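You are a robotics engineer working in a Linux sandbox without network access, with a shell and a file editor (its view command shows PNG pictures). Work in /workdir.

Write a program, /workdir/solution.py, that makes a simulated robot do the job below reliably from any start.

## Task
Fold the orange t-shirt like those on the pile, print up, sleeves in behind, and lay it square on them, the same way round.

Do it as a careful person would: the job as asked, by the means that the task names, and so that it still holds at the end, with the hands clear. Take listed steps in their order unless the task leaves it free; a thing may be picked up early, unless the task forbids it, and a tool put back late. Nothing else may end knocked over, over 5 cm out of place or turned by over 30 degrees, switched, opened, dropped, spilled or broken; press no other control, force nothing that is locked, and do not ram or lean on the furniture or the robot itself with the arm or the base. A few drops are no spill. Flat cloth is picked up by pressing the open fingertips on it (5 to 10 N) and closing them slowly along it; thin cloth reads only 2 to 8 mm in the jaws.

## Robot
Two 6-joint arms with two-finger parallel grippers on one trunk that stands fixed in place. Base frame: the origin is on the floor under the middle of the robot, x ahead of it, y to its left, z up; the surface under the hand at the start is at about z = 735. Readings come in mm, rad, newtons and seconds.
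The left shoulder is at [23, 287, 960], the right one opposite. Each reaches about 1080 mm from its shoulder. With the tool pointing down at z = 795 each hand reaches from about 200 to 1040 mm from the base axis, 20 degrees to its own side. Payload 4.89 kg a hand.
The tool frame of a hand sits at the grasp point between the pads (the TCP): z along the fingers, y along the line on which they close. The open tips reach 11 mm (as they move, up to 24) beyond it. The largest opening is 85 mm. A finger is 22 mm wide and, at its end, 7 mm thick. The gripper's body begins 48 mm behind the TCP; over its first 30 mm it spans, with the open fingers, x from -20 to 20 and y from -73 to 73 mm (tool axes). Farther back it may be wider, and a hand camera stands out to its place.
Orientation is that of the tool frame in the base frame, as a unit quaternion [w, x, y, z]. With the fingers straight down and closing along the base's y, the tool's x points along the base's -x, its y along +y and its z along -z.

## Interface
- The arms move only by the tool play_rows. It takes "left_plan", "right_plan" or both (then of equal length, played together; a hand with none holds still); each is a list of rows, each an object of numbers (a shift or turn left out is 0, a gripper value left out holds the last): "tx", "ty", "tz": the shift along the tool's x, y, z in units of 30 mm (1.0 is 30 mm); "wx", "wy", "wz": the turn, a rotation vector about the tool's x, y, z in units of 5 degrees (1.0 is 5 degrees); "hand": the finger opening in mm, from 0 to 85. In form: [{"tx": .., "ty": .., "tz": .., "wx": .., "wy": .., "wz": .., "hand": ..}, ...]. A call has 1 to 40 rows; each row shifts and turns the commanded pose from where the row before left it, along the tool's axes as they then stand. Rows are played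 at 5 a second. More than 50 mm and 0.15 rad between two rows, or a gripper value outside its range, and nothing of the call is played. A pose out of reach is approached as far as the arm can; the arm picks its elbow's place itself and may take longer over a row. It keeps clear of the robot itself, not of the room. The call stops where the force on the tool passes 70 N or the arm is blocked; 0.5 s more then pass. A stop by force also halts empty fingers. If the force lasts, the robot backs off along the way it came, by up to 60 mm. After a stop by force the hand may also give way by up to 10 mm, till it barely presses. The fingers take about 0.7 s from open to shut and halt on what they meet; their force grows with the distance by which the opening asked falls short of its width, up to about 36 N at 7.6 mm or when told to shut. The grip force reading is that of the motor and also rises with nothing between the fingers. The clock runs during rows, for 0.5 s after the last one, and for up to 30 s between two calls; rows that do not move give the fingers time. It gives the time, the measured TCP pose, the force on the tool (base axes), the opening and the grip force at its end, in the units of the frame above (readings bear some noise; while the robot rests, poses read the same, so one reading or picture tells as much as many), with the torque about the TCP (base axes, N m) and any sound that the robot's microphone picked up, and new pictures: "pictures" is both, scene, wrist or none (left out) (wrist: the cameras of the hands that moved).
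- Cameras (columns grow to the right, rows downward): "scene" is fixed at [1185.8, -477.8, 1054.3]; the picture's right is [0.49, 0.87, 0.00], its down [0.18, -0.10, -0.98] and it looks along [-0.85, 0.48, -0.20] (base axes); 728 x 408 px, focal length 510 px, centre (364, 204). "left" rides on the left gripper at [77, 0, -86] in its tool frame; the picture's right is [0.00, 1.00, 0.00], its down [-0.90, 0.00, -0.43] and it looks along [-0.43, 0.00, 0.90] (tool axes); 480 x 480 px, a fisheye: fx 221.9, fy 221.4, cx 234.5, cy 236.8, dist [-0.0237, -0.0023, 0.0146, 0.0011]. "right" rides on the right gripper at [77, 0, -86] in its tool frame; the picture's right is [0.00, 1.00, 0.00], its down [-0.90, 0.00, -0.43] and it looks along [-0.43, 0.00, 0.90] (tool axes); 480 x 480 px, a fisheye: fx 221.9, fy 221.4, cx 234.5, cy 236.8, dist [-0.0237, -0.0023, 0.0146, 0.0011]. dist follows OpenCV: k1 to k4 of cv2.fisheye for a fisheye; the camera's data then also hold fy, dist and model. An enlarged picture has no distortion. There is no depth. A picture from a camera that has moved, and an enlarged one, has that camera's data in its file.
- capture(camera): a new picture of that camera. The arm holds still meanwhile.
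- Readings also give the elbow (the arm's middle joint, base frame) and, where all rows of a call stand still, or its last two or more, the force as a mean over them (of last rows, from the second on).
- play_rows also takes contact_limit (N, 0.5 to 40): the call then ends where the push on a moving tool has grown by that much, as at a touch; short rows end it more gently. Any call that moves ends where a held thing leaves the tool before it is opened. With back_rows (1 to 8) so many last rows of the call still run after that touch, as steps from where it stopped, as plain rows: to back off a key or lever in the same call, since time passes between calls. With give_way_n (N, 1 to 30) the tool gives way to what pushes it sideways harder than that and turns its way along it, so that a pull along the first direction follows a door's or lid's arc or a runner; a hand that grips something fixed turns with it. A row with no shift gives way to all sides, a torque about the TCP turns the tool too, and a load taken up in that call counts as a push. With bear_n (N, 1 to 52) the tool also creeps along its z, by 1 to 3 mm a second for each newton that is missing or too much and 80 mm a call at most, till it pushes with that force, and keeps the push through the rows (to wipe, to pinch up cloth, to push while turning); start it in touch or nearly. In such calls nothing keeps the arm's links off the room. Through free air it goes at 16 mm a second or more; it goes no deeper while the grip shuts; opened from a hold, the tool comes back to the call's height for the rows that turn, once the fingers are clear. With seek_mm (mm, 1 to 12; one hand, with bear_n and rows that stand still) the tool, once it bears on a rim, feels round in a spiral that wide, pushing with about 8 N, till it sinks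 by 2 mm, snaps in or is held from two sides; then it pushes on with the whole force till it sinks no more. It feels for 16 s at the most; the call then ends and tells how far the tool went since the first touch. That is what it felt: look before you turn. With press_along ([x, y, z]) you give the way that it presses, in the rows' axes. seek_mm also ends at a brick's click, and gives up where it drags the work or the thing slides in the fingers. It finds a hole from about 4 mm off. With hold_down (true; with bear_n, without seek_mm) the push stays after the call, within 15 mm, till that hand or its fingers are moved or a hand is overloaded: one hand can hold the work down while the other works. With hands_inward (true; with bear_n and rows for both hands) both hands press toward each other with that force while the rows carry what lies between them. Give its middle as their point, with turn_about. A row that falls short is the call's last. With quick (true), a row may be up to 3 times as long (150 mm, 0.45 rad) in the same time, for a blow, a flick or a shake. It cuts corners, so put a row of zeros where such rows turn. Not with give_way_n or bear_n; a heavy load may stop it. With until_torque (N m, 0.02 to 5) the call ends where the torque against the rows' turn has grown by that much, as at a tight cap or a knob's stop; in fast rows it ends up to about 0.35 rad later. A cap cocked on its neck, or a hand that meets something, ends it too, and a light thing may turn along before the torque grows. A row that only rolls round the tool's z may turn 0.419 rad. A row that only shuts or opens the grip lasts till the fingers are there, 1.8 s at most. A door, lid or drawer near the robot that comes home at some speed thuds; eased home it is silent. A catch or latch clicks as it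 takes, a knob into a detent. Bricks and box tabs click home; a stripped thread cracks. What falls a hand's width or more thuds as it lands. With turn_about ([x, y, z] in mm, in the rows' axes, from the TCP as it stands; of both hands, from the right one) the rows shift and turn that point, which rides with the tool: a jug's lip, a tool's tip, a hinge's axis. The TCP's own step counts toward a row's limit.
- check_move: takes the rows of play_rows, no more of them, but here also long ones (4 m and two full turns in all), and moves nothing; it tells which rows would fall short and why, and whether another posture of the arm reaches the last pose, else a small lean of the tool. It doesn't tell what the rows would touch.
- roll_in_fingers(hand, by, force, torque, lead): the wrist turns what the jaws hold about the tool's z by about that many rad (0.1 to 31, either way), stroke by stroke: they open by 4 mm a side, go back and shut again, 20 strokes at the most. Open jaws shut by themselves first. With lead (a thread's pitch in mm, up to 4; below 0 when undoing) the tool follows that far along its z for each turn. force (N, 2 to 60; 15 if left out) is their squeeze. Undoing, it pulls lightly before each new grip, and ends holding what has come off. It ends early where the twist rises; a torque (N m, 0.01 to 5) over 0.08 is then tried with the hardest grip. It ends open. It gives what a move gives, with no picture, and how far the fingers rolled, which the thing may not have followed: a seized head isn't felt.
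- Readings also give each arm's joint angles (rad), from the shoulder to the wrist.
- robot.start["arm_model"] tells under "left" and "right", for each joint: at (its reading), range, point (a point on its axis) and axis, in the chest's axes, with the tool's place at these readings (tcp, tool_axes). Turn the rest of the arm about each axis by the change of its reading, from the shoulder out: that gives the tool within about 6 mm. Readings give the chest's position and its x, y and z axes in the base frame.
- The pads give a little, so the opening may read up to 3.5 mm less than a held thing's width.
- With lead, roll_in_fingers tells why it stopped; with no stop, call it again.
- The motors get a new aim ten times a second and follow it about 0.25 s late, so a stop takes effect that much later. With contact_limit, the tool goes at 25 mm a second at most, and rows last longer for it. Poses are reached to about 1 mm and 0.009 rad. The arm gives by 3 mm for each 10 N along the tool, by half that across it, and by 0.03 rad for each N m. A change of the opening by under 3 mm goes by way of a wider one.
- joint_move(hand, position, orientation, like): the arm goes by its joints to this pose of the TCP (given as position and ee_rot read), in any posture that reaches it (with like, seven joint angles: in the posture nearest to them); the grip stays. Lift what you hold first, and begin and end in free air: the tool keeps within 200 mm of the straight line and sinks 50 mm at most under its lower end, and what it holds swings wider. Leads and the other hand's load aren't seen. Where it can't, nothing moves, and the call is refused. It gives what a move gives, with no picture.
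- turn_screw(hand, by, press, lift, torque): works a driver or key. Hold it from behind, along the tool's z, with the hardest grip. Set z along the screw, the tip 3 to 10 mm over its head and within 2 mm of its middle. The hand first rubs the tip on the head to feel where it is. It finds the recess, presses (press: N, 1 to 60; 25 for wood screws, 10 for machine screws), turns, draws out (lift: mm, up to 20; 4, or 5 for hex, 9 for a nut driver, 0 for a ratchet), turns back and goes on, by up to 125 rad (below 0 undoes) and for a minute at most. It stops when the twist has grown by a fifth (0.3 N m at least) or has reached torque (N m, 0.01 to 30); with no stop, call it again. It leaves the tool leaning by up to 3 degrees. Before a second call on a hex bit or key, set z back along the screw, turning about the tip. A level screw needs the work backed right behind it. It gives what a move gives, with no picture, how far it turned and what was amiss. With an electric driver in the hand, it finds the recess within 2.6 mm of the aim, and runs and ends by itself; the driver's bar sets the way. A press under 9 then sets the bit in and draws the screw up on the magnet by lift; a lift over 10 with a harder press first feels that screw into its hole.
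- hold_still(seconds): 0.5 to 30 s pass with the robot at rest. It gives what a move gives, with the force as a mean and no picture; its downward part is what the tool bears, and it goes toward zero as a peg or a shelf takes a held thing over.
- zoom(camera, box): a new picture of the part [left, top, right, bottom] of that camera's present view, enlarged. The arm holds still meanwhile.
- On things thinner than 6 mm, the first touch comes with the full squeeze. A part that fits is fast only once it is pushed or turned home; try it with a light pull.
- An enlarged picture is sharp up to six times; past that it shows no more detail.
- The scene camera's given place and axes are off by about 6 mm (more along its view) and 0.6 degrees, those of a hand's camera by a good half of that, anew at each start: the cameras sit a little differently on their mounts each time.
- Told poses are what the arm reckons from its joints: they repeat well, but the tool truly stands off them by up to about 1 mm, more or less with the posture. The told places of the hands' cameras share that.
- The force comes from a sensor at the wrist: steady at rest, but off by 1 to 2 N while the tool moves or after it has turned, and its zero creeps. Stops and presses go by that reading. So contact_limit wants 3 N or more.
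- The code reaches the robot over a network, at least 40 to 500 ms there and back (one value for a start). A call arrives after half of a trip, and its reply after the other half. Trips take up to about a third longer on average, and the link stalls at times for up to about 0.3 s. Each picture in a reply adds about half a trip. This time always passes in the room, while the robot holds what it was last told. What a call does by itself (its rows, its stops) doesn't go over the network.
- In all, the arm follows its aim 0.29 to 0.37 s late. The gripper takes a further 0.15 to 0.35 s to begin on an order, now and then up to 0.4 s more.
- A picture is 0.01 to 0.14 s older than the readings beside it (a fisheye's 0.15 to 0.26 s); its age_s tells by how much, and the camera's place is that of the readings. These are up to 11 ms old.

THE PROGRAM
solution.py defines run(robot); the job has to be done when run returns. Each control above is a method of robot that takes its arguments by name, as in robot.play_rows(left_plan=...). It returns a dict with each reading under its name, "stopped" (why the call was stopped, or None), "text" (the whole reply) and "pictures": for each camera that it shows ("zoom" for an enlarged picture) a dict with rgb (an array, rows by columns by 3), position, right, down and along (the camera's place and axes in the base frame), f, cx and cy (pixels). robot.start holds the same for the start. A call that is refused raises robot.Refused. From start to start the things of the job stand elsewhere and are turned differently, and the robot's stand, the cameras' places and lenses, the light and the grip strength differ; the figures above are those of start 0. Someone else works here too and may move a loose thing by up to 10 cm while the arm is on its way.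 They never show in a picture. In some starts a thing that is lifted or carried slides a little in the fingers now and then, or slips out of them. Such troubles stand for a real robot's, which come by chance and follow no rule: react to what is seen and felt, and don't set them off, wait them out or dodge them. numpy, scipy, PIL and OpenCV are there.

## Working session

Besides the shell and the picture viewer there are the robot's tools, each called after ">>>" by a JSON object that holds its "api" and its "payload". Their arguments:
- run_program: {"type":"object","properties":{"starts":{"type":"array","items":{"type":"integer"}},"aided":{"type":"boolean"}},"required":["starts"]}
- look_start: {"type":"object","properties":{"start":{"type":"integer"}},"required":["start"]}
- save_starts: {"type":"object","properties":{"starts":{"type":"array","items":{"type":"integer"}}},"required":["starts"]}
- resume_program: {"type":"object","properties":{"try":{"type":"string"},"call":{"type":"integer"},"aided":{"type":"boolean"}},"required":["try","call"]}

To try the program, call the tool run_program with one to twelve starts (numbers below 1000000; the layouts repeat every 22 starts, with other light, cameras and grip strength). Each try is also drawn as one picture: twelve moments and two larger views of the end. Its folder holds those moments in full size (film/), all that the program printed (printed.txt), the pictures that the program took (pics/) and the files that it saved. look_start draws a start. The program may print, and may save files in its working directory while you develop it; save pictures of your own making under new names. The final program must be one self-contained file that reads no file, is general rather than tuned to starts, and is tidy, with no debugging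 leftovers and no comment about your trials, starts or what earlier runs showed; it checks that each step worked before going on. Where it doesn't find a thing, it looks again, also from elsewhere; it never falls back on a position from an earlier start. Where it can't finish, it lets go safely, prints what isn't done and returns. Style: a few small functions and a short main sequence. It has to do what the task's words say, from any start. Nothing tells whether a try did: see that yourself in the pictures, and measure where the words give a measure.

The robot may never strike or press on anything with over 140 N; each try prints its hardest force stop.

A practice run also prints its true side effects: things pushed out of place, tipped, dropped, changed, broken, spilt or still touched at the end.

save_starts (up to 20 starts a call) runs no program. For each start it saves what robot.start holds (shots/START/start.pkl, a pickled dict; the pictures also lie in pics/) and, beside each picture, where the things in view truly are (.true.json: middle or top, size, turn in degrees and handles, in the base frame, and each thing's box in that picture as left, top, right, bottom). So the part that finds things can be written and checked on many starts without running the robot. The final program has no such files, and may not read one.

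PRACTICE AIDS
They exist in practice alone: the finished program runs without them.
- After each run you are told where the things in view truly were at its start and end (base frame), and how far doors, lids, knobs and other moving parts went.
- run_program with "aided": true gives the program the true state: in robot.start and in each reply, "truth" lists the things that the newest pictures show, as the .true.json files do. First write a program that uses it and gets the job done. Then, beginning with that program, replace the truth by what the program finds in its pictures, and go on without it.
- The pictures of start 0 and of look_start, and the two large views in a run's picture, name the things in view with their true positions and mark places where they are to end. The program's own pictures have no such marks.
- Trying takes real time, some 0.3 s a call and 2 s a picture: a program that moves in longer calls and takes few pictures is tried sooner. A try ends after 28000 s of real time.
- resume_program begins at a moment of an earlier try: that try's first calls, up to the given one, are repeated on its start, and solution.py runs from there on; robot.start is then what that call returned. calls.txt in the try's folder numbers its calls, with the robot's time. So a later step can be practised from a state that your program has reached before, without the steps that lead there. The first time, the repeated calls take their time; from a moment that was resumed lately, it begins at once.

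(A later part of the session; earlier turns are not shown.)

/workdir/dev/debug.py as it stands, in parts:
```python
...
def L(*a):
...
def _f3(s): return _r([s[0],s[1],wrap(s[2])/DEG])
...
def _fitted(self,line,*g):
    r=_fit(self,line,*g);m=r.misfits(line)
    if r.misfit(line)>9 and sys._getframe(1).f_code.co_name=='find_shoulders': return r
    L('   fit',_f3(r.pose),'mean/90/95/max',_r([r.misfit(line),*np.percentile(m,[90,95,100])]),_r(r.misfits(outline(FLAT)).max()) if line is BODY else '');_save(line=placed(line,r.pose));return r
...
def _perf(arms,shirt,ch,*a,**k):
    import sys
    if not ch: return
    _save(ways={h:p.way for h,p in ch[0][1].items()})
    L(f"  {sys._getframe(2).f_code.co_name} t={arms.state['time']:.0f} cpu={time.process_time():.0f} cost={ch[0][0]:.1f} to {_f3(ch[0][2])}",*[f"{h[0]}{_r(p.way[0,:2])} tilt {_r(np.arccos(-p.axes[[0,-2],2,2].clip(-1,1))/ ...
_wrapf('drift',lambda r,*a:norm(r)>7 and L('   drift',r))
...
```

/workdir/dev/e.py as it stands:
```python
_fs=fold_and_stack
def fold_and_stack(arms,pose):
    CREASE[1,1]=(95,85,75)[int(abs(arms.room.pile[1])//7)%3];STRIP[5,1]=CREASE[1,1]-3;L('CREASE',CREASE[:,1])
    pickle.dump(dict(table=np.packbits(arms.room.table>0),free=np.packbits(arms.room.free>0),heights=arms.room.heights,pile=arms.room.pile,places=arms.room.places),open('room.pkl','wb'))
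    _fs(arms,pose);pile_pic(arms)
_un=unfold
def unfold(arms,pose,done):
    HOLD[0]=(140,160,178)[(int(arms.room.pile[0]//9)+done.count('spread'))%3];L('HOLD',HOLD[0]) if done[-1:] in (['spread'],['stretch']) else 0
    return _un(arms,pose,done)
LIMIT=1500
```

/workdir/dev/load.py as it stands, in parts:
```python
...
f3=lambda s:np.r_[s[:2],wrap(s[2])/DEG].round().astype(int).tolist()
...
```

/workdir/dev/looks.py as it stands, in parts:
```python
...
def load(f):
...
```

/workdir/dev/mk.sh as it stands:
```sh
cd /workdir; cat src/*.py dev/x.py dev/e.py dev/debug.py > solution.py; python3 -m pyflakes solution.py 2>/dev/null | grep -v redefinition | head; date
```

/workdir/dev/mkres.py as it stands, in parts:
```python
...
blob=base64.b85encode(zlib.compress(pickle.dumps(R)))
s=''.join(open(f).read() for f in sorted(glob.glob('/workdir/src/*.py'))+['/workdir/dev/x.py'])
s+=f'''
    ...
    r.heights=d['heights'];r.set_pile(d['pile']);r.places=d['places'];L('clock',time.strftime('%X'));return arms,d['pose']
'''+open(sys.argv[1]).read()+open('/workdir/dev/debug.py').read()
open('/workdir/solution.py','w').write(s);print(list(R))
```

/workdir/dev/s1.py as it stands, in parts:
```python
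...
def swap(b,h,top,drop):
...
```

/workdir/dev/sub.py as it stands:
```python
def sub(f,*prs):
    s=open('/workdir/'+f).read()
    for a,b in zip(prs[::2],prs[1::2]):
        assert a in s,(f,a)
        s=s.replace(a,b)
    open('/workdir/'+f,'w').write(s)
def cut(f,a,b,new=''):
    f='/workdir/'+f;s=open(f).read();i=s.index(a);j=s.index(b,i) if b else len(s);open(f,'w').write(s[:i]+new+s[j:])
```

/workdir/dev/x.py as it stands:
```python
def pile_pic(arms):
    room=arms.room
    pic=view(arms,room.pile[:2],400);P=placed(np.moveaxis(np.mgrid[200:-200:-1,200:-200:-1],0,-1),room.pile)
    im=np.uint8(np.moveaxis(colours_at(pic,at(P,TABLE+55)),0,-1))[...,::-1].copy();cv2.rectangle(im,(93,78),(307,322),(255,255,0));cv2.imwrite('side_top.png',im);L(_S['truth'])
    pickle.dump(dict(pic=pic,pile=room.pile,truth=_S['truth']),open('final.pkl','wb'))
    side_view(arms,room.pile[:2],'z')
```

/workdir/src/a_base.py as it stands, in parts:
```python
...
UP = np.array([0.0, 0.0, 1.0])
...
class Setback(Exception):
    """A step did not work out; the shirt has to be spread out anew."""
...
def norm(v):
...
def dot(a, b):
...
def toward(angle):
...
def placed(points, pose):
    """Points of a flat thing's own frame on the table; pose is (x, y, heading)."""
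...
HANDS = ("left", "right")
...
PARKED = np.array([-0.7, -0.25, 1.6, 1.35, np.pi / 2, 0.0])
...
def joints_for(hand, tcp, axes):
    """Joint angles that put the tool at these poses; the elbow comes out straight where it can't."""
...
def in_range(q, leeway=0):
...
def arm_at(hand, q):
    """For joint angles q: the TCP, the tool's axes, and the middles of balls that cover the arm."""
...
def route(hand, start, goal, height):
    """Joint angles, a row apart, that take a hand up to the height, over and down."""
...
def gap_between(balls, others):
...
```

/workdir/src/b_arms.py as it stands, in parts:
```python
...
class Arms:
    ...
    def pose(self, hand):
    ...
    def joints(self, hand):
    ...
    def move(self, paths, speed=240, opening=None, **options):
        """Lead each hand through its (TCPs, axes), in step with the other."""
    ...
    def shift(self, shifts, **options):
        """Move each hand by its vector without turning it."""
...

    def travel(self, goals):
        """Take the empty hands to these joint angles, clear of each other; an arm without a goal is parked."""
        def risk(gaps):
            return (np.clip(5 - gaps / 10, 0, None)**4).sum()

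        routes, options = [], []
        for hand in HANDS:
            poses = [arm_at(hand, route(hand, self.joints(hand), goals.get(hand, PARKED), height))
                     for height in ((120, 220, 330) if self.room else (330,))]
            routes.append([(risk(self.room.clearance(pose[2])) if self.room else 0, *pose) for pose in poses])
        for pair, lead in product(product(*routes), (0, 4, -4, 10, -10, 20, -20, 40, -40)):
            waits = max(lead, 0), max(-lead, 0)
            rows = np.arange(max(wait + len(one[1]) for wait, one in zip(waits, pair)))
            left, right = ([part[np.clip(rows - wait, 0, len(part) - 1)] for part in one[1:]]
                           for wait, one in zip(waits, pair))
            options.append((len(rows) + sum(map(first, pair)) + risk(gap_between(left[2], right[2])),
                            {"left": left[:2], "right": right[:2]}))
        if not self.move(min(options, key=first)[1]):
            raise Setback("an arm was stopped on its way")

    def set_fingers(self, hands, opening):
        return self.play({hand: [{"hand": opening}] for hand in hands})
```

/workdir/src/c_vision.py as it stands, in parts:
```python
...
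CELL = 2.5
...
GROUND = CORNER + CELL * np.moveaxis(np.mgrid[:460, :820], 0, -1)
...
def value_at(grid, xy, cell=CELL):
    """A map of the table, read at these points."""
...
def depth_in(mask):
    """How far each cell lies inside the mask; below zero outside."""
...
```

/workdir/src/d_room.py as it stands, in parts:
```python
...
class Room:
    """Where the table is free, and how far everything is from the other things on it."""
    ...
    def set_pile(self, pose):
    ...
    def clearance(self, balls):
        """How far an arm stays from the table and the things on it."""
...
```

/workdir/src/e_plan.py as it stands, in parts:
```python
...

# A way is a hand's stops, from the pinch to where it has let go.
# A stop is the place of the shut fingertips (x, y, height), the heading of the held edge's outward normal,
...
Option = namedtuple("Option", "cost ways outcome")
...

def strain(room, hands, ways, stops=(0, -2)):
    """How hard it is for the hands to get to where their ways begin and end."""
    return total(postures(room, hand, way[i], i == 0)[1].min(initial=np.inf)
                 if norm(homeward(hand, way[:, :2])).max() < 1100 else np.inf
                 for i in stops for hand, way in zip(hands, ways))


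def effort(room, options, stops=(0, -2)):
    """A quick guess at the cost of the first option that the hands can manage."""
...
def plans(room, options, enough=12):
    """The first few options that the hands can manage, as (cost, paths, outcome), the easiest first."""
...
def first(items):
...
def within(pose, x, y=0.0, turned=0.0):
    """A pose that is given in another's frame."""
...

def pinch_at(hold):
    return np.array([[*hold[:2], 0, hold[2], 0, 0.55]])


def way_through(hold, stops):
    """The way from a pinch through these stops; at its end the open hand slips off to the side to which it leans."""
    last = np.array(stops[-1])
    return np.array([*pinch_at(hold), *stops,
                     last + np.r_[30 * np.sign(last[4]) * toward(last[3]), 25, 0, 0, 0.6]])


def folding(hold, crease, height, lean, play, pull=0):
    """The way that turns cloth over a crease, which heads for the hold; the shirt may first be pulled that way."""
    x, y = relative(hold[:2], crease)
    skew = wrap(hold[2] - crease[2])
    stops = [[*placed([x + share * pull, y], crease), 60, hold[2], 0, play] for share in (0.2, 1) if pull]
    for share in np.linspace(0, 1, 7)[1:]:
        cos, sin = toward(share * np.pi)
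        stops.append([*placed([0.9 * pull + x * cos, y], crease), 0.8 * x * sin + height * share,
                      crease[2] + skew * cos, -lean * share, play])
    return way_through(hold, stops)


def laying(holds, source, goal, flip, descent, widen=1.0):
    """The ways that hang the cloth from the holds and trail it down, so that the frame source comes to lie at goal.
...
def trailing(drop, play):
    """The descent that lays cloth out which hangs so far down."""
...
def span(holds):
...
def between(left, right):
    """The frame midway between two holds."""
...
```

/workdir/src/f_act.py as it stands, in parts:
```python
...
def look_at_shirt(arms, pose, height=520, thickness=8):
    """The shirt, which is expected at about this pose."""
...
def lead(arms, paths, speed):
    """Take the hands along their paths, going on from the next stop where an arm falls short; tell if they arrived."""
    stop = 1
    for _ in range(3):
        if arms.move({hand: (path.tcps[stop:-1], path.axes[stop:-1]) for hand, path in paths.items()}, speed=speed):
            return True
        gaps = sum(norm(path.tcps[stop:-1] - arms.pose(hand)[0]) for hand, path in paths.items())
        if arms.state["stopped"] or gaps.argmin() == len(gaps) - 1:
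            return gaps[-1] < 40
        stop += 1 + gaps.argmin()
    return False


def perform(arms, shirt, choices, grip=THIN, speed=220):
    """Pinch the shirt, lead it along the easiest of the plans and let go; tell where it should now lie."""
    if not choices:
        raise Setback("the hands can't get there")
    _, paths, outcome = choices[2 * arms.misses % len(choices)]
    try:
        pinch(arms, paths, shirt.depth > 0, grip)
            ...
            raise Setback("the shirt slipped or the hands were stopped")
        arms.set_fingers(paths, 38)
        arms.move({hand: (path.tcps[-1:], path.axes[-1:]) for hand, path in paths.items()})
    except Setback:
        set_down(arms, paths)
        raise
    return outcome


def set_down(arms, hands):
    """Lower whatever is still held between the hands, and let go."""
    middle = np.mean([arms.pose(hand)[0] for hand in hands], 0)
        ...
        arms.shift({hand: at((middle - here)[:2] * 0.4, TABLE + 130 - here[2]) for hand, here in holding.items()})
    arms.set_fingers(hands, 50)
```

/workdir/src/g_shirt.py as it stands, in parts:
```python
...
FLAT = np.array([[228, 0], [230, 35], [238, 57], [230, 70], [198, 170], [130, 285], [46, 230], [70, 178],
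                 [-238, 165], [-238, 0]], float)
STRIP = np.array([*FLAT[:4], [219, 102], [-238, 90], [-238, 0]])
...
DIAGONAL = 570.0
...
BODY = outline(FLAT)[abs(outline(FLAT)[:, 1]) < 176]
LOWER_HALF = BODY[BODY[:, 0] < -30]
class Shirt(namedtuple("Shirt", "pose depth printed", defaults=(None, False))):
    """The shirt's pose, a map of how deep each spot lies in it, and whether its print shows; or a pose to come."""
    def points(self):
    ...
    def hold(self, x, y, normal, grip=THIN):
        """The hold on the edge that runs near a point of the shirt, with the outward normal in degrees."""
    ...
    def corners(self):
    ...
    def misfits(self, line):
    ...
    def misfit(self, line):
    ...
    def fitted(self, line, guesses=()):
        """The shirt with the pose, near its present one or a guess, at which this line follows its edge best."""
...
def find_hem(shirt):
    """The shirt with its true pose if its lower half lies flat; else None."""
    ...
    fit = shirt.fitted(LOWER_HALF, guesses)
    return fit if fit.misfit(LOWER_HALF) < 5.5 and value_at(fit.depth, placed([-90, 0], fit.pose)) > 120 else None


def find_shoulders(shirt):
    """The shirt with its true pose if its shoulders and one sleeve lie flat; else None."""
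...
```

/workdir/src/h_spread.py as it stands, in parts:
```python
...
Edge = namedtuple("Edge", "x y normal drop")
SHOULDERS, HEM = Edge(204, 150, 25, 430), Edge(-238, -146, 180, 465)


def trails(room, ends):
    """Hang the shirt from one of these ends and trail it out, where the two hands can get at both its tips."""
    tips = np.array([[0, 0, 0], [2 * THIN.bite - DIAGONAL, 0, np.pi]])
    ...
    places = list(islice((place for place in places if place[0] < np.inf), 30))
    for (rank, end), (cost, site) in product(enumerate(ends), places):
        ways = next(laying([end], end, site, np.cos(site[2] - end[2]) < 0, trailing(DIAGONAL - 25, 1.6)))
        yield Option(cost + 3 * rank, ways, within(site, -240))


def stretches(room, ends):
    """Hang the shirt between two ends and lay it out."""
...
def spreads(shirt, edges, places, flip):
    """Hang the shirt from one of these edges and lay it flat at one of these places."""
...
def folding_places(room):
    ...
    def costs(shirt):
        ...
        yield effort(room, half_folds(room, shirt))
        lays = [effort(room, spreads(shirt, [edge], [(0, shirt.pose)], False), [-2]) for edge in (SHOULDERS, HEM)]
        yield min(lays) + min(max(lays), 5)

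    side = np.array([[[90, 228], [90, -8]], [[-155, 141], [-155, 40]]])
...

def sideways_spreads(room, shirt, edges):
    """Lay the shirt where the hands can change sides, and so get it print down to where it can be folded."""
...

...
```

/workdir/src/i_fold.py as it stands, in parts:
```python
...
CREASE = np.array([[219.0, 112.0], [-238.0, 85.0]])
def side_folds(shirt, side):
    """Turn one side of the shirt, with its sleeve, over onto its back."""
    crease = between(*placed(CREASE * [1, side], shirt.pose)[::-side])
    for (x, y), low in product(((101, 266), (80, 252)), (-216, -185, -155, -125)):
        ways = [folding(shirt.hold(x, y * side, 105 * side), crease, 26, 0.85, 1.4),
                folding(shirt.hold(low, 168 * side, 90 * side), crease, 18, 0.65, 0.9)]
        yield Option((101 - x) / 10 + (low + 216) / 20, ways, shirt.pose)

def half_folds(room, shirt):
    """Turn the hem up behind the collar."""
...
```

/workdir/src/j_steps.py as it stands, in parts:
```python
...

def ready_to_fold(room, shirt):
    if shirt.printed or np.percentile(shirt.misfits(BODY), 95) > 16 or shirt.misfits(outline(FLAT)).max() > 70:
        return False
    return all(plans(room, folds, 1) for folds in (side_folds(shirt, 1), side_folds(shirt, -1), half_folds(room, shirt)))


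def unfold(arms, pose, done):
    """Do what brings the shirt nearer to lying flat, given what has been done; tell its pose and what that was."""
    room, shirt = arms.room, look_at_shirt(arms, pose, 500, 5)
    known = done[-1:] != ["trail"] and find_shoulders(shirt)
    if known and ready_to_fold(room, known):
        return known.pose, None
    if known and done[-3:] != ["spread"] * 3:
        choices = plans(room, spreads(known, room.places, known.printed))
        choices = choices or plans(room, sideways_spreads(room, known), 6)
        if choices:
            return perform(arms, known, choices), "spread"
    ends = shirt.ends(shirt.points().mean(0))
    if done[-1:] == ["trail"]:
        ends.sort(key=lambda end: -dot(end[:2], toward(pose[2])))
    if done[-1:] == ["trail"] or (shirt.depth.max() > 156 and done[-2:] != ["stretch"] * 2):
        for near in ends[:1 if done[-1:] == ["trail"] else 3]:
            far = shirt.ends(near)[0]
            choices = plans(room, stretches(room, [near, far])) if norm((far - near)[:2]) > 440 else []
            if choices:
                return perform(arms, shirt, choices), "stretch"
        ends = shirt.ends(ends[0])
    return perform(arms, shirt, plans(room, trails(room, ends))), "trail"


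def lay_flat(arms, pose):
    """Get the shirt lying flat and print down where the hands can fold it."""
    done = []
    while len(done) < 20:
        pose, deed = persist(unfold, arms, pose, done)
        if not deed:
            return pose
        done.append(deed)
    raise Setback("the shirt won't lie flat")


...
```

```bash
cd /workdir
python3 - <<'E'
import sys;sys.path.insert(0,'dev')
from sub import *
cut('src/h_spread.py','def sideways_spreads',None,'')
sub('src/h_spread.py','Edge(204, 150, 25, 430)','Edge(201, 158, 25, 430)',
'''def trails(room, ends):
    """Hang the shirt from one of these ends and trail it out, where the two hands can get at both its tips."""''',
'''def trails(room, ends, middle):
    """Hang the shirt from an end and trail it out the other way round, where the hands can get at both its tips."""''',
'''    for (rank, end), (cost, site) in product(enumerate(ends), places):
        ways = next(laying([end], end, site, np.cos(site[2] - end[2]) < 0, trailing(DIAGONAL - 25, 1.6)))
        yield Option(cost + 3 * rank, ways, within(site, -240))
''','''    pairs = [(cost + 2 * rank + 7 * ((end[1] - middle[1]) * np.sin(site[2]) > 0), end, site)
             for (rank, end), (cost, site) in product(enumerate(ends), places)]
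    for cost, end, site in sorted(pairs, key=first):
        ways = next(laying([end], end, site, np.cos(site[2] - end[2]) < 0, trailing(DIAGONAL - 25, 1.6)))
        yield Option(cost, ways, within(site, -240))
''',
'''        lays = [effort(room, spreads(shirt, [edge], [(0, shirt.pose)], False), [-2]) for edge in (SHOULDERS, HEM)]
        yield min(lays) + min(max(lays), 5)
''','''        yield effort(room, spreads(shirt, [SHOULDERS], [(0, shirt.pose)], False), [-1, -4])
        yield min(effort(room, spreads(shirt, [SHOULDERS], [(0, shirt.pose)], False), [0]), 3)
''')
sub('src/e_plan.py','stops=(0, -2)','stops=(0, -1)','from the pinch to where it has let go','from the pinch to where it lets go')
cut('src/e_plan.py','def pinch_at','def folding(','''def way_from(hold, stops=()):
    return np.array([[*hold[:2], 0, hold[2], 0, 0.55], *stops])


''')
for f in 'e_plan h_spread i_fold'.split():
    s=open(f'src/{f}.py').read().replace('way_through','way_from').replace('pinch_at','way_from');open(f'src/{f}.py','w').write(s)
sub('src/f_act.py','path.tcps[stop:-1], path.axes[stop:-1]','path.tcps[stop:], path.axes[stop:]','path.tcps[stop:-1] -','path.tcps[stop:] -',
'''        arms.set_fingers(paths, 38)
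        arms.move({hand: (path.tcps[-1:], path.axes[-1:]) for hand, path in paths.items()})
    except Setback:
        set_down(arms, paths)
        raise
''','''    finally:
        let_go(arms, paths)
''','''def set_down(arms, hands):
    """Lower whatever is still held between the hands, and let go."""''','''def let_go(arms, hands):
    """Open the fingers and draw them out of the cloth; what they still hold high up is lowered first."""''',
'''    arms.set_fingers(hands, 50)
''','''    arms.set_fingers(hands, 38)
    arms.shift({hand: 8 * UP - 45 * arms.pose(hand)[1][:, 2] for hand in hands})
''')
cut('src/b_arms.py','    def travel(self, goals):','    def set_fingers','''    def routes(self, goals):
        """Paths on which the empty hands get to these joint angles, clear of each other and the room."""
        def risk(gaps):
            return (np.clip(5 - gaps / 10, 0, None)**4).sum()

        routes, options = [], []
        for hand in HANDS:
            poses = [arm_at(hand, route(hand, self.joints(hand), goals.get(hand, PARKED), height))
                     for height in ((120, 220, 330) if self.room else (330,))]
            routes.append([(risk(self.room.clearance(pose[2])) if self.room else 0, *pose) for pose in poses])
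        for pair, head_start in product(product(*routes), (0, 4, -4, 10, -10, 20, -20, 40, -40)):
            waits = max(head_start, 0), max(-head_start, 0)
            rows = np.arange(max(wait + len(one[1]) for wait, one in zip(waits, pair)))
            left, right = ([part[np.clip(rows - wait, 0, len(part) - 1)] for part in one[1:]]
                           for wait, one in zip(waits, pair))
            options.append((len(rows) + sum(map(first, pair)) + risk(gap_between(left[2], right[2])),
                            {"left": left[:2], "right": right[:2]}))
        return min(options, key=first)[1]

    def edge_apart(self):
        """Take each hand a step to where its arm has more room."""
        steps = np.array(list(product((-40, 0, 40), (-40, 0, 40), (0, 40))))
        for hand, other in permutations(HANDS):
            here, axes = self.pose(hand)
            q = joints_for(hand, here + steps, axes)
            balls = arm_at(hand, q)[2]
            gaps = gap_between(balls, arm_at(other, self.joints(other))[2])
            if self.room:
                gaps = np.minimum(gaps, 4 * self.room.clearance(balls))
            self.shift({hand: steps[(gaps + 100 * in_range(q)).argmax()]})

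    def travel(self, goals):
        """Take the empty hands to these joint angles; an arm without a goal is parked."""
        for _ in range(5):
            if self.move(self.routes(goals)):
                return
            self.edge_apart()
        raise Setback("an arm was stopped on its way")

''')
cut('src/j_steps.py','def ready_to_fold','def lay_flat','''def ready_to_fold(room, shirt):
    sleeves = value_at(shirt.depth, placed([[110, 185], [110, -185]], shirt.pose))
    if shirt.printed or np.percentile(shirt.misfits(BODY), 95) > 16.5 or sleeves.min() < 0:
        return False
    folds = side_folds(shirt, 1), side_folds(shirt, -1), half_folds(room, shirt)
    return all(plans(room, options, 1) for options in folds)


def make_out(shirt):
    """The shirt with its true pose, if that can be told, and the edges by which it can then be spread."""
    hem = find_hem(shirt)
    if hem:
        body = hem.fitted(BODY)
        return (body, [HEM, SHOULDERS]) if np.percentile(body.misfits(BODY), 95) < 30 else (hem, [HEM])
    shoulders = find_shoulders(shirt)
    return (shoulders, [SHOULDERS]) if shoulders else (shirt, [])


def unfold(arms, pose, done):
    """Do what brings the shirt nearer to lying flat, given what has been done; tell its pose and what that was."""
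    room, shirt, edges = arms.room, look_at_shirt(arms, pose, 500, 5), []
    trailed = done[-1:] == ["trail"]
    if not trailed:
        shirt, edges = make_out(shirt)
    if edges and ready_to_fold(room, shirt):
        return shirt.pose, None
    if edges and done[-3:] != ["spread"] * 3:
        choices = plans(room, spreads(shirt, edges, room.places, shirt.printed))
        if choices:
            return perform(arms, shirt, choices), "spread"
    middle = shirt.points().mean(0)
    ends = shirt.ends(middle)
    if trailed:
        ends.sort(key=lambda end: -dot(end[:2], toward(pose[2])))
    if trailed or (HEM in edges and done[-2:] != ["stretch"] * 2):
        for near in ends[:1 if trailed else 4]:
            far = shirt.ends(near)[0]
            choices = plans(room, stretches(room, [near, far])) if span([near, far]) > 440 else []
            if choices:
                return perform(arms, shirt, choices), "stretch"
        ends = shirt.ends(ends[0])
    elif not edges:
        ends.insert(0, ends.pop(done.count("stretch") % min(3, len(ends))))
    return perform(arms, shirt, plans(room, trails(room, ends, middle))), "trail"


''')
sub('src/i_fold.py','((101, 266), (80, 252))','((108, 266), (85, 252))','(101 - x)','(108 - x)')
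sub('dev/debug.py','p.axes[[0,-2],2,2]','p.axes[[0,-1],2,2]')
open('dev/e.py','w').write('''_fs=fold_and_stack
def fold_and_stack(arms,pose):
    CREASE[1,1]=(92,85,78)[int(abs(arms.room.pile[1])//7)%3];STRIP[5,1]=CREASE[1,1]-3;L('CREASE',CREASE[:,1])
    pickle.dump(dict(table=np.packbits(arms.room.table>0),free=np.packbits(arms.room.free>0),heights=arms.room.heights,pile=arms.room.pile,places=arms.room.places),open('room.pkl','wb'))
    _fs(arms,pose);pile_pic(arms)
_un=unfold
def unfold(arms,pose,done):
    r=_un(arms,pose,done);L('  =',r[1]);return r
_mo=make_out
def make_out(s):
    r=_mo(s);L('  edges',[e.normal for e in r[1]],_f3(r[0].pose),round(np.percentile(r[0].misfits(BODY),95)));return r
_lp=look_at_pile
def look_at_pile(arms,spot):
    _lp(arms,spot);_S['pilepic']=_S['pic']
_lead=lead
def lead(arms,paths,speed):
    if speed>200: return _lead(arms,paths,speed)
    n=len(next(iter(paths.values())).way)
    for a,b in ((0,n-4),(n-5,n-2),(n-3,n-1),(n-2,n)):
        ok=_lead(arms,{h:p._replace(tcps=p.tcps[a:b],axes=p.axes[a:b]) for h,p in paths.items()},speed)
        cv2.imwrite(f"carry{int(arms.state['time']):04d}.png",arms.robot.capture(camera='scene')['pictures']['scene']['rgb'][...,::-1])
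    return ok
LIMIT=2400
''')
sub('dev/x.py',"dict(pic=pic,pile","dict(pic=pic,before=_S['pilepic'],pile")
sub('dev/debug.py',"if r.misfit(line)>9 and sys._getframe(1).f_code.co_name=='find_shoulders': return r","if r.misfit(line)>7.5 and sys._getframe(1).f_code.co_name!='recognise': return r")
E
sed -i 's/^    t=time.time();c=plans(r,sideways.*/    c=None/' /tmp/f5.py; timeout 570 sh dev/par.sh /tmp/f5.py | cut -c1-170
```

```text
0 60 14 [770, -170, -18] {0: (14, 53), 45: (15, 7)} ['17', '-', '-', '-'] side None 16s
1 60 2 [730, 10, 12] {-180: (5, 3), -90: (5, 2), 0: (2, 42), 90: (4, 10), 180: (5, 3)} ['3', '9', '7', '8'] side None 63s
2 20 19 [790, -10, 120] {-45: (25, 1), 0: (19, 17), 90: (22, 1), 135: (19, 1)} ['-', '-', '-', '-'] side None 5s
3 25 14 [850, 30, -24] {-45: (14, 3), 0: (14, 22)} ['-', '-', '-', '-'] side None 5s
4 60 1 [550, 70, 156] {-90: (4, 1), -45: (4, 2), 0: (2, 29), 135: (1, 13), 180: (2, 15)} ['2', '2', '2', '3'] side None 43s
5 60 9 [790, -50, 108] {-45: (12, 8), 0: (11, 24), 45: (11, 6), 90: (9, 14), 135: (10, 8)} ['15', '13', '-', '-'] side None 23s
6 53 8 [790, 150, 102] {-90: (13, 4), -45: (17, 2), 0: (13, 24), 90: (8, 23)} ['10', '15', '18', '-'] side None 27s
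7 41 14 [830, 110, -6] {0: (14, 36), 90: (21, 5)} ['16', '27', '-', '-'] side None 7s
8 16 11 [750, 310, 96] {90: (11, 16)} ['13', '-', '-', '-'] side None 4s
9 60 5 [730, -50, 12] {-180: (7, 3), -90: (6, 8), -45: (8, 3), 0: (5, 30), 45: (8, 2), 90: (7, 5), 180: (6, 9)} ['7', '9', '9', '9'] side None 53s
10 6 14 [810, 250, 90] {90: (14, 6)} ['17', '-', '-', '-'] side None 2s
11 60 13 [830, -110, 6] {-90: (15, 1), 0: (13, 52), 45: (14, 7)} ['15', '21', '-', '-'] side None 17s
12 60 8 [830, 10, 12] {-180: (12, 4), -45: (13, 2), 0: (8, 52), 45: (13, 2)} ['11', '16', '-', '16'] side None 19s
13 60 7 [770, -10, 96] {-45: (9, 3), 0: (8, 30), 45: (9, 5), 90: (7, 22)} ['14', '10', '13', '13'] side None 30s
14 60 11 [810, 50, -24] {-45: (11, 27), 0: (11, 27), 90: (18, 3), 135: (12, 3)} ['-', '-', '-', '16'] side None 15s
15 60 11 [790, 130, 18] {-180: (14, 3), 0: (11, 17), 45: (13, 14), 90: (14, 19), 180: (13, 7)} ['-', '-', '-', '16'] side None 20s
16 60 11 [810, 30, -24] {-45: (11, 23), 0: (12, 37)} ['14', '-', '-', '-'] side None 18s
17 60 9 [790, -50, 108] {-45: (10, 12), 0: (9, 26), 45: (10, 6), 90: (9, 9), 135: (9, 7)} ['13', '12', '-', '-'] side None 25s
18 41 16 [810, 50, -36] {-45: (16, 13), 0: (18, 28)} ['-', '-', '-', '-'] side None 8s
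19 35 18 [830, -110, -12] {0: (18, 30), 45: (23, 5)} ['-', '-', '-', '-'] side None 9s
20 60 0 [550, 30, 162] {-180: (0, 7), 0: (1, 12), 45: (1, 1), 135: (0, 11), 180: (0, 29)} ['1', '1', '1', '2'] side None 87s
21 60 11 [830, 70, 12] {-180: (13, 9), -45: (17, 1), 0: (11, 36), 45: (14, 8), 180: (16, 6)} ['-', '-', '-', '17'] side None 24s
```

```bash
cd /workdir && cat > dev/replan.py <<'E'
# replan.py RUNDIR LOOK DONE : what would unfold do on a saved look
__name__='x';exec(open('/workdir/dev/looks.py').read())
def room_of(D):
    d=pickle.load(open(D+'/room.pkl','rb'));r=Room.__new__(Room)
    r.table,r.free=(depth_in(np.unpackbits(d[k])[:GROUND[...,0].size].reshape(GROUND.shape[:2])>0) for k in('table','free'))
    r.heights=d['heights'];r.set_pile(d['pile']);r.places=d['places'];return r
def shirt_of(f): d=load(f);return Shirt(d['pose'],depth_in(d['cloth']),d['ink'].sum()*CELL**2>400)
class A: misses=0
E
cat > /tmp/t1.py <<'E'
exec(open('/workdir/dev/replan.py').read())
def perform(arms,shirt,ch,*a): return ch and (round(ch[0][0],1),f3(ch[0][2]),{h:p.way[0,:2].round().tolist() for h,p in ch[0][1].items()})
for s,l,done in [(3,34,[]),(3,65,['trail']),(3,136,['stretch']),(3,215,['stretch']),(3,309,['stretch']),(3,571,['stretch']),(4,395,['stretch']),(5,204,['spread']),(8,164,['stretch']),(8,210,['spread']),(8,369,['stretch']),(16,202,['stretch']),(16,237,['stretch']),(1,382,['spread'])]:
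    D=f'/workdir/runs/040_start{s}';a=A();a.room=room_of(D);sh=shirt_of(f'{D}/look{l:04d}.pkl');look_at_shirt=lambda *k:sh
    a.room.places=pickle.load(open(f'/tmp/P{s}.pkl','rb'));t=time.time();print(s,l,unfold(a,sh.pose,done),round(time.time()-t),flush=True)
E
python3 /tmp/t1.py; sh dev/mk.sh
```

```text
3 34 ((np.float64(1.2), [896, -82, -72], {'right': [821.0, 83.0]}), 'trail') 1
3 65 ((np.float64(1.1), [870, -82, -60], {'right': [823.0, 114.0]}), 'trail') 1
3 136 ((np.float64(1.7), [905, 131, 84], {'left': [753.0, -40.0]}), 'trail') 6
3 215 ((np.float64(1.9), [904, 22, 108], {'right': [1047.0, -192.0]}), 'trail') 2
3 309 ((np.float64(3.0), [915, 69, -96], {'left': [1067.0, 314.0]}), 'trail') 2
3 571 ((np.float64(16.2), [830, 30, -18], {'left': [1038.0, 297.0], 'right': [801.0, 133.0]}), 'spread') 2
4 395 ((np.float64(0.9), [728, -49, 114], {'right': [821.0, 196.0]}), 'trail') 2
5 204 (array([801.19759928, -63.75797425,  -4.39637667]), None) 1
8 164 ((np.float64(13.4), [750, 310, 96], {'left': [759.0, 334.0], 'right': [918.0, 97.0]}), 'spread') 4
8 210 ((np.float64(13.0), [750, 310, 96], {'left': [885.0, 495.0], 'right': [598.0, 456.0]}), 'spread') 3
8 369 ((np.float64(12.7), [750, 310, 96], {'right': [749.0, 351.0], 'left': [966.0, 538.0]}), 'spread') 3
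16 202 ((np.float64(0.7), [875, 89, -96], {'left': [994.0, 323.0]}), 'trail') 2
16 237 ((np.float64(0.8), [875, 89, -96], {'left': [998.0, 348.0]}), 'trail') 18
1 382 (array([7.27911461e+02, 4.04983977e+00, 1.23103015e-01]), None) 2
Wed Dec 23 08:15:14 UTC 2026
```

```bash
cd /workdir && cat > /tmp/t2.py <<'E'
exec(open('/workdir/dev/replan.py').read())
for s,l in ((16,202),(3,136)):
    D=f'/workdir/runs/040_start{s}';room=room_of(D);sh=shirt_of(f'{D}/look{l:04d}.pkl');k,e=make_out(sh);print(e,f3(k.pose),sh.corners().round().tolist())
    guesses = [within(between(*pair), -FLAT[-1, 0]) for pair in permutations(sh.corners(), 2) if 240 < norm(pair[0] - pair[1]) < 380]
    print(sh.fitted(LOWER_HALF,guesses).misfit(LOWER_HALF))
    ends=sh.ends(sh.points().mean(0))
    for near in ends[:5]:
        far=sh.ends(near)[0];print(f3(near),f3(far),span([near,far]).round(),len(plans(room,stretches(room,[near,far]))))
E
python3 /tmp/t2.py
```

```text
[] [860, 90, 0] [[1032.0, -178.0], [1052.0, 35.0], [1015.0, 338.0], [992.0, 348.0], [642.0, 250.0], [658.0, -48.0], [710.0, -92.0], [1012.0, -185.0]]
6.201947
[1014, -158, -65] [661, 231, 134] 525.0 12
[994, 323, 66] [1012, -159, -72] 482.0 12
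[657, 227, 145] [1016, -156, -53] 525.0 12
[681, -35, -151] [994, 323, 66] 475.0 12
[664, 166, -178] [1019, -153, -39] 477.0 12
[Edge(x=-238, y=-146, normal=180, drop=465)] [970, 92, -2] [[1252.0, 340.0], [1175.0, 410.0], [750.0, 275.0], [730.0, -55.0], [1085.0, -192.0]]
3.6677136
[1180, 383, 85] [753, -40, -147] 602.0 0
[1226, 338, 4] [753, -40, -147] 606.0 0
[1075, -167, -69] [1180, 383, 85] 560.0 0
[753, -40, -147] [1226, 338, 4] 606.0 0
[762, 249, 137] [1075, -167, -69] 521.0 12
```

```bash
cd /workdir && python3 - <<'E'
import sys;sys.path.insert(0,'dev')
from sub import *
sub('src/g_shirt.py','< 5.5 and','< 7.3 and','> 120 else','> 135 else')
sub('src/j_steps.py','if trailed else 4','if trailed else 6')
E
sh dev/mk.sh
```

```text
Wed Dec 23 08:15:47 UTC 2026
```

>>> {"api": "run_program", "payload": {"starts": [133,134,136,137,138,140,143,144,146,148,152,153], "aided": true}}

```text
start 133: the program ran to its end; ended at 288 s after 117 calls; force stops 0; side effects: none; picture: runs/043_start133/film.png
truly, at the start (base frame, mm): orange t-shirt middle [661.0, -31.0, 765.0], its own corners (two of the hem, then the upper outer ends) [[583.0, -13.0, 737.0], [651.0, -60.0, 740.0], [652.0, -117.0, 736.0], [603.0, 56.0, 736.0]], the middle of its top edge [761.0, -53.0, 744.0], 18% lying open; folded orange t-shirt middle [654.0, -335.0, 766.0], turned -76.0 degrees; folded orange t-shirt middle [664.0, -323.0, 745.0], turned -79.0 degrees; copper dome tweeter middle [615.0, 450.0, 744.0], turned -90.0 degrees; aluminium knob middle [540.0, 420.0, 743.0], turned -90.0 degrees; walnut front plate middle [745.0, 470.0, 745.0], turned -88.0 degrees; felt damper middle [615.0, 510.0, 755.0], turned -90.0 degrees
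truly, at the end (base frame, mm): orange t-shirt middle [750.0, 5.0, 740.0], its own corners (two of the hem, then the upper outer ends) [[520.0, -184.0, 751.0], [499.0, 142.0, 737.0], [851.0, 187.0, 744.0], [858.0, -155.0, 736.0]], the middle of its top edge [968.0, 30.0, 737.0], 91% lying open
Starting over: the shirt doesn't lie as it should
Starting over: the shirt doesn't lie as it should
Starting over: the shirt doesn't lie as it should
Starting over: the shirt doesn't lie as it should
Starting over: the shirt doesn't lie as it should

start 134: the program ran to its end; ended at 452 s after 175 calls; force stops 0; side effects: none; picture: runs/043_start134/film.png
truly, at the start (base frame, mm): orange t-shirt middle [781.0, 8.0, 765.0], its own corners (two of the hem, then the upper outer ends) [[740.0, 77.0, 737.0], [752.0, -5.0, 740.0], [712.0, -45.0, 736.0], [804.0, 110.0, 736.0]], the middle of its top edge [834.0, -79.0, 744.0], 18% lying open; folded orange t-shirt middle [593.0, -234.0, 766.0], turned -120.0 degrees; folded orange t-shirt middle [609.0, -232.0, 745.0], turned -122.0 degrees
truly, at the end (base frame, mm): orange t-shirt middle [917.0, -11.0, 748.0], its own corners (two of the hem, then the upper outer ends) [[948.0, 182.0, 743.0], [1035.0, 91.0, 738.0], [823.0, -198.0, 750.0], [916.0, 161.0, 748.0]], the middle of its top edge [807.0, -92.0, 737.0], 38% lying open

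start 136: the program ran to its end; ended at 363 s after 137 calls; force stops 0; side effects: none; picture: runs/043_start136/film.png
truly, at the start (base frame, mm): orange t-shirt middle [498.0, 18.0, 765.0], its own corners (two of the hem, then the upper outer ends) [[420.0, 36.0, 737.0], [488.0, -11.0, 740.0], [490.0, -68.0, 736.0], [439.0, 105.0, 736.0]], the middle of its top edge [598.0, -2.0, 744.0], 18% lying open; leaflet middle [739.0, 530.0, 868.0], turned -90.0 degrees; folded orange t-shirt middle [479.0, -273.0, 766.0], turned -79.0 degrees; walnut front plate middle [545.0, 470.0, 745.0], turned -88.0 degrees; folded orange t-shirt middle [490.0, -261.0, 745.0], turned -82.0 degrees; copper dome tweeter middle [415.0, 450.0, 744.0], turned -90.0 degrees; felt damper middle [415.0, 510.0, 755.0], turned -90.0 degrees; birch driver board middle [545.0, 630.0, 743.0], turned -92.0 degrees; aluminium knob middle [340.0, 420.0, 743.0], turned -90.0 degrees
truly, at the end (base frame, mm): orange t-shirt middle [668.0, 3.0, 739.0], its own corners (two of the hem, then the upper outer ends) [[387.0, -113.0, 739.0], [461.0, 229.0, 738.0], [805.0, 161.0, 736.0], [713.0, -182.0, 736.0]], the middle of its top edge [884.0, -46.0, 737.0], 94% lying open
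Starting over: the shirt doesn't lie as it should
Starting over: the shirt doesn't lie as it should
Starting over: the shirt doesn't lie as it should
Starting over: the shirt doesn't lie as it should
Starting over: the shirt doesn't lie as it should

start 137: the program ran to its end; ended at 351 s after 145 calls; force stops 0; side effects: none; picture: runs/043_start137/film.png
truly, at the start (base frame, mm): orange t-shirt middle [722.0, 80.0, 765.0], its own corners (two of the hem, then the upper outer ends) [[713.0, 160.0, 737.0], [691.0, 80.0, 740.0], [638.0, 61.0, 736.0], [786.0, 164.0, 736.0]], the middle of its top edge [734.0, -21.0, 744.0], 18% lying open; folded orange t-shirt middle [521.0, -242.0, 766.0], turned -136.0 degrees; folded orange t-shirt middle [529.0, -246.0, 745.0], turned -138.0 degrees
truly, at the end (base frame, mm): orange t-shirt middle [529.0, -242.0, 791.0], its own corners (two of the hem, then the upper outer ends) [[659.0, -220.0, 756.0], [535.0, -341.0, 781.0], [589.0, -258.0, 799.0], [581.0, -282.0, 781.0]], the middle of its top edge [592.0, -353.0, 762.0], 30% lying open; folded orange t-shirt middle [521.0, -242.0, 766.0], turned -136.0 degrees; folded orange t-shirt middle [529.0, -246.0, 745.0], turned -138.0 degrees

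start 138: the program ran to its end; ended at 474 s after 186 calls; force stops 0; side effects: none; picture: runs/043_start138/film.png
truly, at the start (base frame, mm): orange t-shirt middle [790.0, 231.0, 765.0], its own corners (two of the hem, then the upper outer ends) [[725.0, 278.0, 737.0], [769.0, 208.0, 740.0], [748.0, 156.0, 736.0], [771.0, 334.0, 736.0]], the middle of its top edge [873.0, 172.0, 744.0], 18% lying open; folded orange t-shirt middle [518.0, -22.0, 766.0], turned -136.0 degrees; folded orange t-shirt middle [526.0, -27.0, 745.0], turned -139.0 degrees
truly, at the end (base frame, mm): orange t-shirt middle [850.0, 156.0, 742.0], its own corners (two of the hem, then the upper outer ends) [[586.0, 85.0, 737.0], [636.0, 275.0, 754.0], [941.0, 184.0, 764.0], [910.0, -8.0, 736.0]], the middle of its top edge [1057.0, 139.0, 737.0], 71% lying open
Looking again: the shirt is no longer where it was

start 140: the program ran to its end; ended at 551 s after 219 calls; force stops 0; side effects: none; picture: runs/043_start140/film.png
truly, at the start (base frame, mm): orange t-shirt middle [489.0, 542.0, 765.0], its own corners (two of the hem, then the upper outer ends) [[417.0, 577.0, 737.0], [473.0, 516.0, 740.0], [461.0, 460.0, 736.0], [452.0, 640.0, 736.0]], the middle of its top edge [582.0, 499.0, 744.0], 18% lying open; folded orange t-shirt middle [470.0, 191.0, 766.0], turned -72.0 degrees; folded orange t-shirt middle [479.0, 205.0, 745.0], turned -75.0 degrees
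truly, at the end (base frame, mm): orange t-shirt middle [473.0, 193.0, 792.0], its own corners (two of the hem, then the upper outer ends) [[526.0, 255.0, 788.0], [556.0, 155.0, 779.0], [523.0, 238.0, 799.0], [494.0, 250.0, 789.0]], the middle of its top edge [602.0, 209.0, 761.0], 29% lying open; folded orange t-shirt middle [470.0, 191.0, 766.0], turned -72.0 degrees; folded orange t-shirt middle [479.0, 205.0, 745.0], turned -75.0 degrees

start 143: the program ran to its end; ended at 443 s after 191 calls; force stops 0; side effects: none; picture: runs/043_start143/film.png
truly, at the start (base frame, mm): orange t-shirt middle [746.0, -104.0, 765.0], its own corners (two of the hem, then the upper outer ends) [[683.0, -54.0, 737.0], [724.0, -126.0, 740.0], [700.0, -177.0, 736.0], [731.0, 0.0, 736.0]], the middle of its top edge [827.0, -166.0, 744.0], 18% lying open; folded orange t-shirt middle [542.0, -403.0, 766.0], turned -125.0 degrees; folded orange t-shirt middle [559.0, -402.0, 745.0], turned -128.0 degrees
truly, at the end (base frame, mm): orange t-shirt middle [762.0, -250.0, 750.0], its own corners (two of the hem, then the upper outer ends) [[727.0, -362.0, 750.0], [773.0, -368.0, 740.0], [739.0, -272.0, 743.0], [778.0, -239.0, 755.0]], the middle of its top edge [744.0, -367.0, 737.0], 26% lying open

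start 144: the program ran to its end; ended at 297 s after 127 calls; force stops 0; side effects: none; picture: runs/043_start144/film.png
truly, at the start (base frame, mm): orange t-shirt middle [795.0, -36.0, 765.0], its own corners (two of the hem, then the upper outer ends) [[716.0, -23.0, 737.0], [787.0, -66.0, 740.0], [792.0, -122.0, 736.0], [732.0, 47.0, 736.0]], the middle of its top edge [896.0, -51.0, 744.0], 18% lying open; folded orange t-shirt middle [831.0, -369.0, 766.0], turned -83.0 degrees; folded orange t-shirt middle [843.0, -359.0, 745.0], turned -85.0 degrees; aluminium knob middle [640.0, 420.0, 743.0], turned -90.0 degrees
truly, at the end (base frame, mm): orange t-shirt middle [776.0, 13.0, 740.0], its own corners (two of the hem, then the upper outer ends) [[1029.0, 187.0, 747.0], [1024.0, -138.0, 737.0], [656.0, -137.0, 736.0], [656.0, 188.0, 736.0]], the middle of its top edge [561.0, 4.0, 737.0], 87% lying open
Starting over: the shirt doesn't lie as it should
Starting over: the shirt doesn't lie as it should
Starting over: the shirt doesn't lie as it should
Starting over: the shirt doesn't lie as it should
Starting over: the shirt doesn't lie as it should

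start 146: the program ran to its end; ended at 468 s after 178 calls; force stops 0; side effects: none; picture: runs/043_start146/film.png
truly, at the start (base frame, mm): orange t-shirt middle [762.0, 34.0, 765.0], its own corners (two of the hem, then the upper outer ends) [[697.0, 81.0, 737.0], [741.0, 11.0, 740.0], [720.0, -42.0, 736.0], [743.0, 137.0, 736.0]], the middle of its top edge [845.0, -25.0, 744.0], 18% lying open; folded orange t-shirt middle [569.0, -185.0, 766.0], turned -162.0 degrees; folded orange t-shirt middle [579.0, -189.0, 745.0], turned -165.0 degrees; aluminium knob middle [926.0, 445.0, 743.0], turned -135.0 degrees; copper dome tweeter middle [1001.0, 413.0, 744.0], turned -135.0 degrees; felt damper middle [1043.0, 456.0, 755.0], turned -135.0 degrees
truly, at the end (base frame, mm): orange t-shirt middle [843.0, 103.0, 746.0], its own corners (two of the hem, then the upper outer ends) [[817.0, -190.0, 752.0], [738.0, 113.0, 737.0], [798.0, 339.0, 762.0], [894.0, 159.0, 744.0]], the middle of its top edge [924.0, 260.0, 746.0], 39% lying open

start 148: the program ran to its end; ended at 486 s after 189 calls; force stops 0; side effects: none; picture: runs/043_start148/film.png
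truly, at the start (base frame, mm): orange t-shirt middle [719.0, 51.0, 765.0], its own corners (two of the hem, then the upper outer ends) [[671.0, 116.0, 737.0], [693.0, 36.0, 740.0], [657.0, -8.0, 736.0], [732.0, 155.0, 736.0]], the middle of its top edge [781.0, -30.0, 744.0], 18% lying open; folded orange t-shirt middle [601.0, -192.0, 766.0], turned -125.0 degrees; folded orange t-shirt middle [618.0, -192.0, 745.0], turned -128.0 degrees
truly, at the end (base frame, mm): orange t-shirt middle [897.0, -98.0, 748.0], its own corners (two of the hem, then the upper outer ends) [[918.0, -271.0, 736.0], [1001.0, -313.0, 737.0], [837.0, -146.0, 747.0], [795.0, -73.0, 736.0]], the middle of its top edge [856.0, 128.0, 756.0], 40% lying open

start 152: the program ran to its end; ended at 214 s after 97 calls; force stops 0; side effects: none; picture: runs/043_start152/film.png
truly, at the start (base frame, mm): orange t-shirt middle [478.0, 19.0, 765.0], its own corners (two of the hem, then the upper outer ends) [[409.0, 61.0, 737.0], [458.0, -6.0, 740.0], [441.0, -60.0, 736.0], [450.0, 120.0, 736.0]], the middle of its top edge [565.0, -34.0, 744.0], 18% lying open; folded orange t-shirt middle [504.0, -329.0, 766.0], turned -63.0 degrees; folded orange t-shirt middle [510.0, -320.0, 745.0], turned -65.0 degrees; walnut front plate middle [545.0, 470.0, 745.0], turned -88.0 degrees; copper dome tweeter middle [415.0, 450.0, 744.0], turned -90.0 degrees; aluminium knob middle [340.0, 420.0, 743.0], turned -90.0 degrees; felt damper middle [415.0, 510.0, 755.0], turned -90.0 degrees; leaflet middle [739.0, 530.0, 868.0], turned -90.0 degrees
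truly, at the end (base frame, mm): orange t-shirt middle [520.0, 60.0, 741.0], its own corners (two of the hem, then the upper outer ends) [[806.0, 162.0, 737.0], [720.0, -159.0, 739.0], [364.0, -107.0, 744.0], [471.0, 226.0, 736.0]], the middle of its top edge [320.0, 105.0, 737.0], 90% lying open
Starting over: the shirt doesn't lie as it should
Starting over: the shirt doesn't lie as it should
Starting over: the shirt doesn't lie as it should
Starting over: the shirt doesn't lie as it should
Starting over: the shirt doesn't lie as it should

start 153: the program ran to its end; ended at 484 s after 188 calls; force stops 0; side effects: none; picture: runs/043_start153/film.png
truly, at the start (base frame, mm): orange t-shirt middle [801.0, -36.0, 765.0], its own corners (two of the hem, then the upper outer ends) [[728.0, -2.0, 737.0], [785.0, -63.0, 740.0], [774.0, -118.0, 736.0], [763.0, 61.0, 736.0]], the middle of its top edge [894.0, -78.0, 744.0], 18% lying open; aluminium knob middle [640.0, 420.0, 743.0], turned -90.0 degrees; copper dome tweeter middle [715.0, 450.0, 744.0], turned -90.0 degrees; felt damper middle [715.0, 510.0, 755.0], turned -90.0 degrees; walnut front plate middle [845.0, 470.0, 745.0], turned -88.0 degrees; folded orange t-shirt middle [842.0, -327.0, 766.0], turned -66.0 degrees; folded orange t-shirt middle [850.0, -317.0, 745.0], turned -69.0 degrees
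truly, at the end (base frame, mm): orange t-shirt middle [746.0, 27.0, 742.0], its own corners (two of the hem, then the upper outer ends) [[606.0, -229.0, 737.0], [830.0, -25.0, 738.0], [614.0, 297.0, 742.0], [959.0, -103.0, 739.0]], the middle of its top edge [863.0, 164.0, 737.0], 66% lying open
Starting over: the shirt slipped or the hands were stopped
```

```bash
cd /workdir; cat > dev/brief.py <<'E'
import sys,glob,re
run=sys.argv[1]
for D in sorted(glob.glob(f'/workdir/runs/{run}_start*'),key=lambda d:int(d.split('start')[1])):
    s=D.split('start')[1]
    if sys.argv[2:] and s not in sys.argv[2:]: continue
    o=[];c=''
    for l in open(D+'/log.txt'):
        if l.startswith('look'): t=l[4:8].lstrip('0')
        elif 'cost=' in l:
            c=re.search(r'cost=(\d+)',l)[1]+'>'+re.search(r'to \[.*?, .*?, (.*?)\]',l)[1];n=l.split()[0]
            if n!='unfold': o.append(f'{t}:{n.replace("fold_","")}({c})')
        elif l.startswith('  ='): o.append(f'{t}:{l.split()[1][:3]}'+(f'({c})' if 'spr' in l else ''))
        elif 'SETBACK' in l: o.append('!'+l.split(':')[1].strip()[:32])
        elif l.startswith('  !'): o.append('!play')
        elif 'Error' in l and not l.startswith(' '): o.append(l.strip()[:60])
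        elif l.startswith(('end','CREASE','VAR')): o.append(l.strip())
    print(f'{s}(L{int(s)%22})',*o)
E
python3 dev/brief.py 043 | cut -c1-330; python3 dev/looks.py 043 3: 10 200 720 134 138 146 148 153; grep -h '  !' runs/043*/log.txt | cut -c1-250
```

```text
133(L1) CREASE [112.  78.] 55:tra 87:tra 124:str 161:spr(5>12) 211:spr(6>6) 245:Non !the shirt doesn't lie as it shou CREASE [112.  78.] 254:Non !the shirt doesn't lie as it shou CREASE [112.  78.] 265:Non !the shirt doesn't lie as it shou CREASE [112.  78.] 274:Non !the shirt doesn't lie as it shou CREASE [112.  78.] 282:Non !t
134(L2) CREASE [112.  92.] 29:tra 64:tra 93:str 127:tra 160:str 195:tra 231:tra 267:tra 304:str 339:tra 377:str 413:tra RuntimeError: time end real=2441
136(L4) CREASE [112.  92.] 53:tra 86:tra 120:str 160:spr(1>156) 198:spr(2>-12) 260:spr(3>-12) 313:Non !the shirt doesn't lie as it shou CREASE [112.  92.] 324:Non !the shirt doesn't lie as it shou CREASE [112.  92.] 335:Non !the shirt doesn't lie as it shou CREASE [112.  92.] 346:Non !the shirt doesn't lie as it shou CREASE [112
137(L5) CREASE [112.  85.] 47:tra 82:tra 110:str 142:spr(18>-36) 188:Non 192:side(3>-36) 226:side(1>-36) 255:in_half(2>-36) 297:deliver(8>-47) end real=2163
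138(L6) CREASE [112.  92.] 42:tra 70:tra 96:str 130:spr(10>102) 172:spr(9>102) 212:spr(9>102) 255:str 292:spr(9>102) 332:str 370:spr(15>-12) 409:Non 413:side(4>-13) 452:side(6>-13) !the shirt is no longer where it  RuntimeError: time end real=2402
140(L8) CREASE [112.  78.] 31:tra 61:tra 90:str 132:tra 165:str 208:tra 247:str 289:str 335:spr(11>96) 380:Non 384:side(0>97) 418:side(1>98) 452:in_half(2>97) 499:deliver(4>15) end real=2596
143(L11) CREASE [112.  85.] 42:tra 69:tra 97:str 132:spr(17>-102) 170:tra 201:str 235:tra 264:str 297:spr(17>-102) 337:Non 341:side(2>-102) 372:side(4>-100) 401:in_half(5>-101) RuntimeError: time end real=2445
144(L12) CREASE [112.  85.] 43:tra 78:tra 109:str 147:spr(18>-180) 184:str 221:spr(19>-180) 260:Non !the shirt doesn't lie as it shou CREASE [112.  85.] 268:Non !the shirt doesn't lie as it shou CREASE [112.  85.] 275:Non !the shirt doesn't lie as it shou CREASE [112.  85.] 283:Non !the shirt doesn't lie as it shou CREASE [112. 
146(L14) CREASE [112.  78.] 42:tra 71:tra 101:str 135:tra 176:str 213:tra 242:str 276:tra 324:str 358:tra 391:str 426:tra RuntimeError: time end real=2494
148(L16) CREASE [112.  92.] 41:tra 71:tra 100:str 131:str 167:tra 198:str 231:tra 262:str 296:tra 354:str 388:tra 419:str 455:tra RuntimeError: time end real=2514
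152(L20) CREASE [112.  78.] 55:tra 87:tra 114:str 147:spr(1>168) 181:Non !the shirt doesn't lie as it shou CREASE [112.  78.] 187:Non !the shirt doesn't lie as it shou CREASE [112.  78.] 194:Non !the shirt doesn't lie as it shou CREASE [112.  78.] 201:Non !the shirt doesn't lie as it shou CREASE [112.  78.] 208:Non !the shirt do
153(L21) CREASE [112.  78.] 39:tra 69:tra 96:str 129:spr(16>-180) 175:Non 178:side(3>-180) 212:side(2>-179) 246:in_half(4>-180) !the shirt slipped or the hands w CREASE [112.  78.] 280:tra 317:tra 354:str !play 386:spr(16>12) 437:str RuntimeError: time end real=2486
  ! play None ['left hand out of reach, approached as far as the arm can: row 3 (row 3: the arm would meet the other arm; short by 4.0 mm and 0.0 rad)'] [([937, 41, 786], [0.22, 1.306, 0.0, 0.443, 1.934, 1.384, -0.787], 36.0), ([707, 255, 783], [0.76
```

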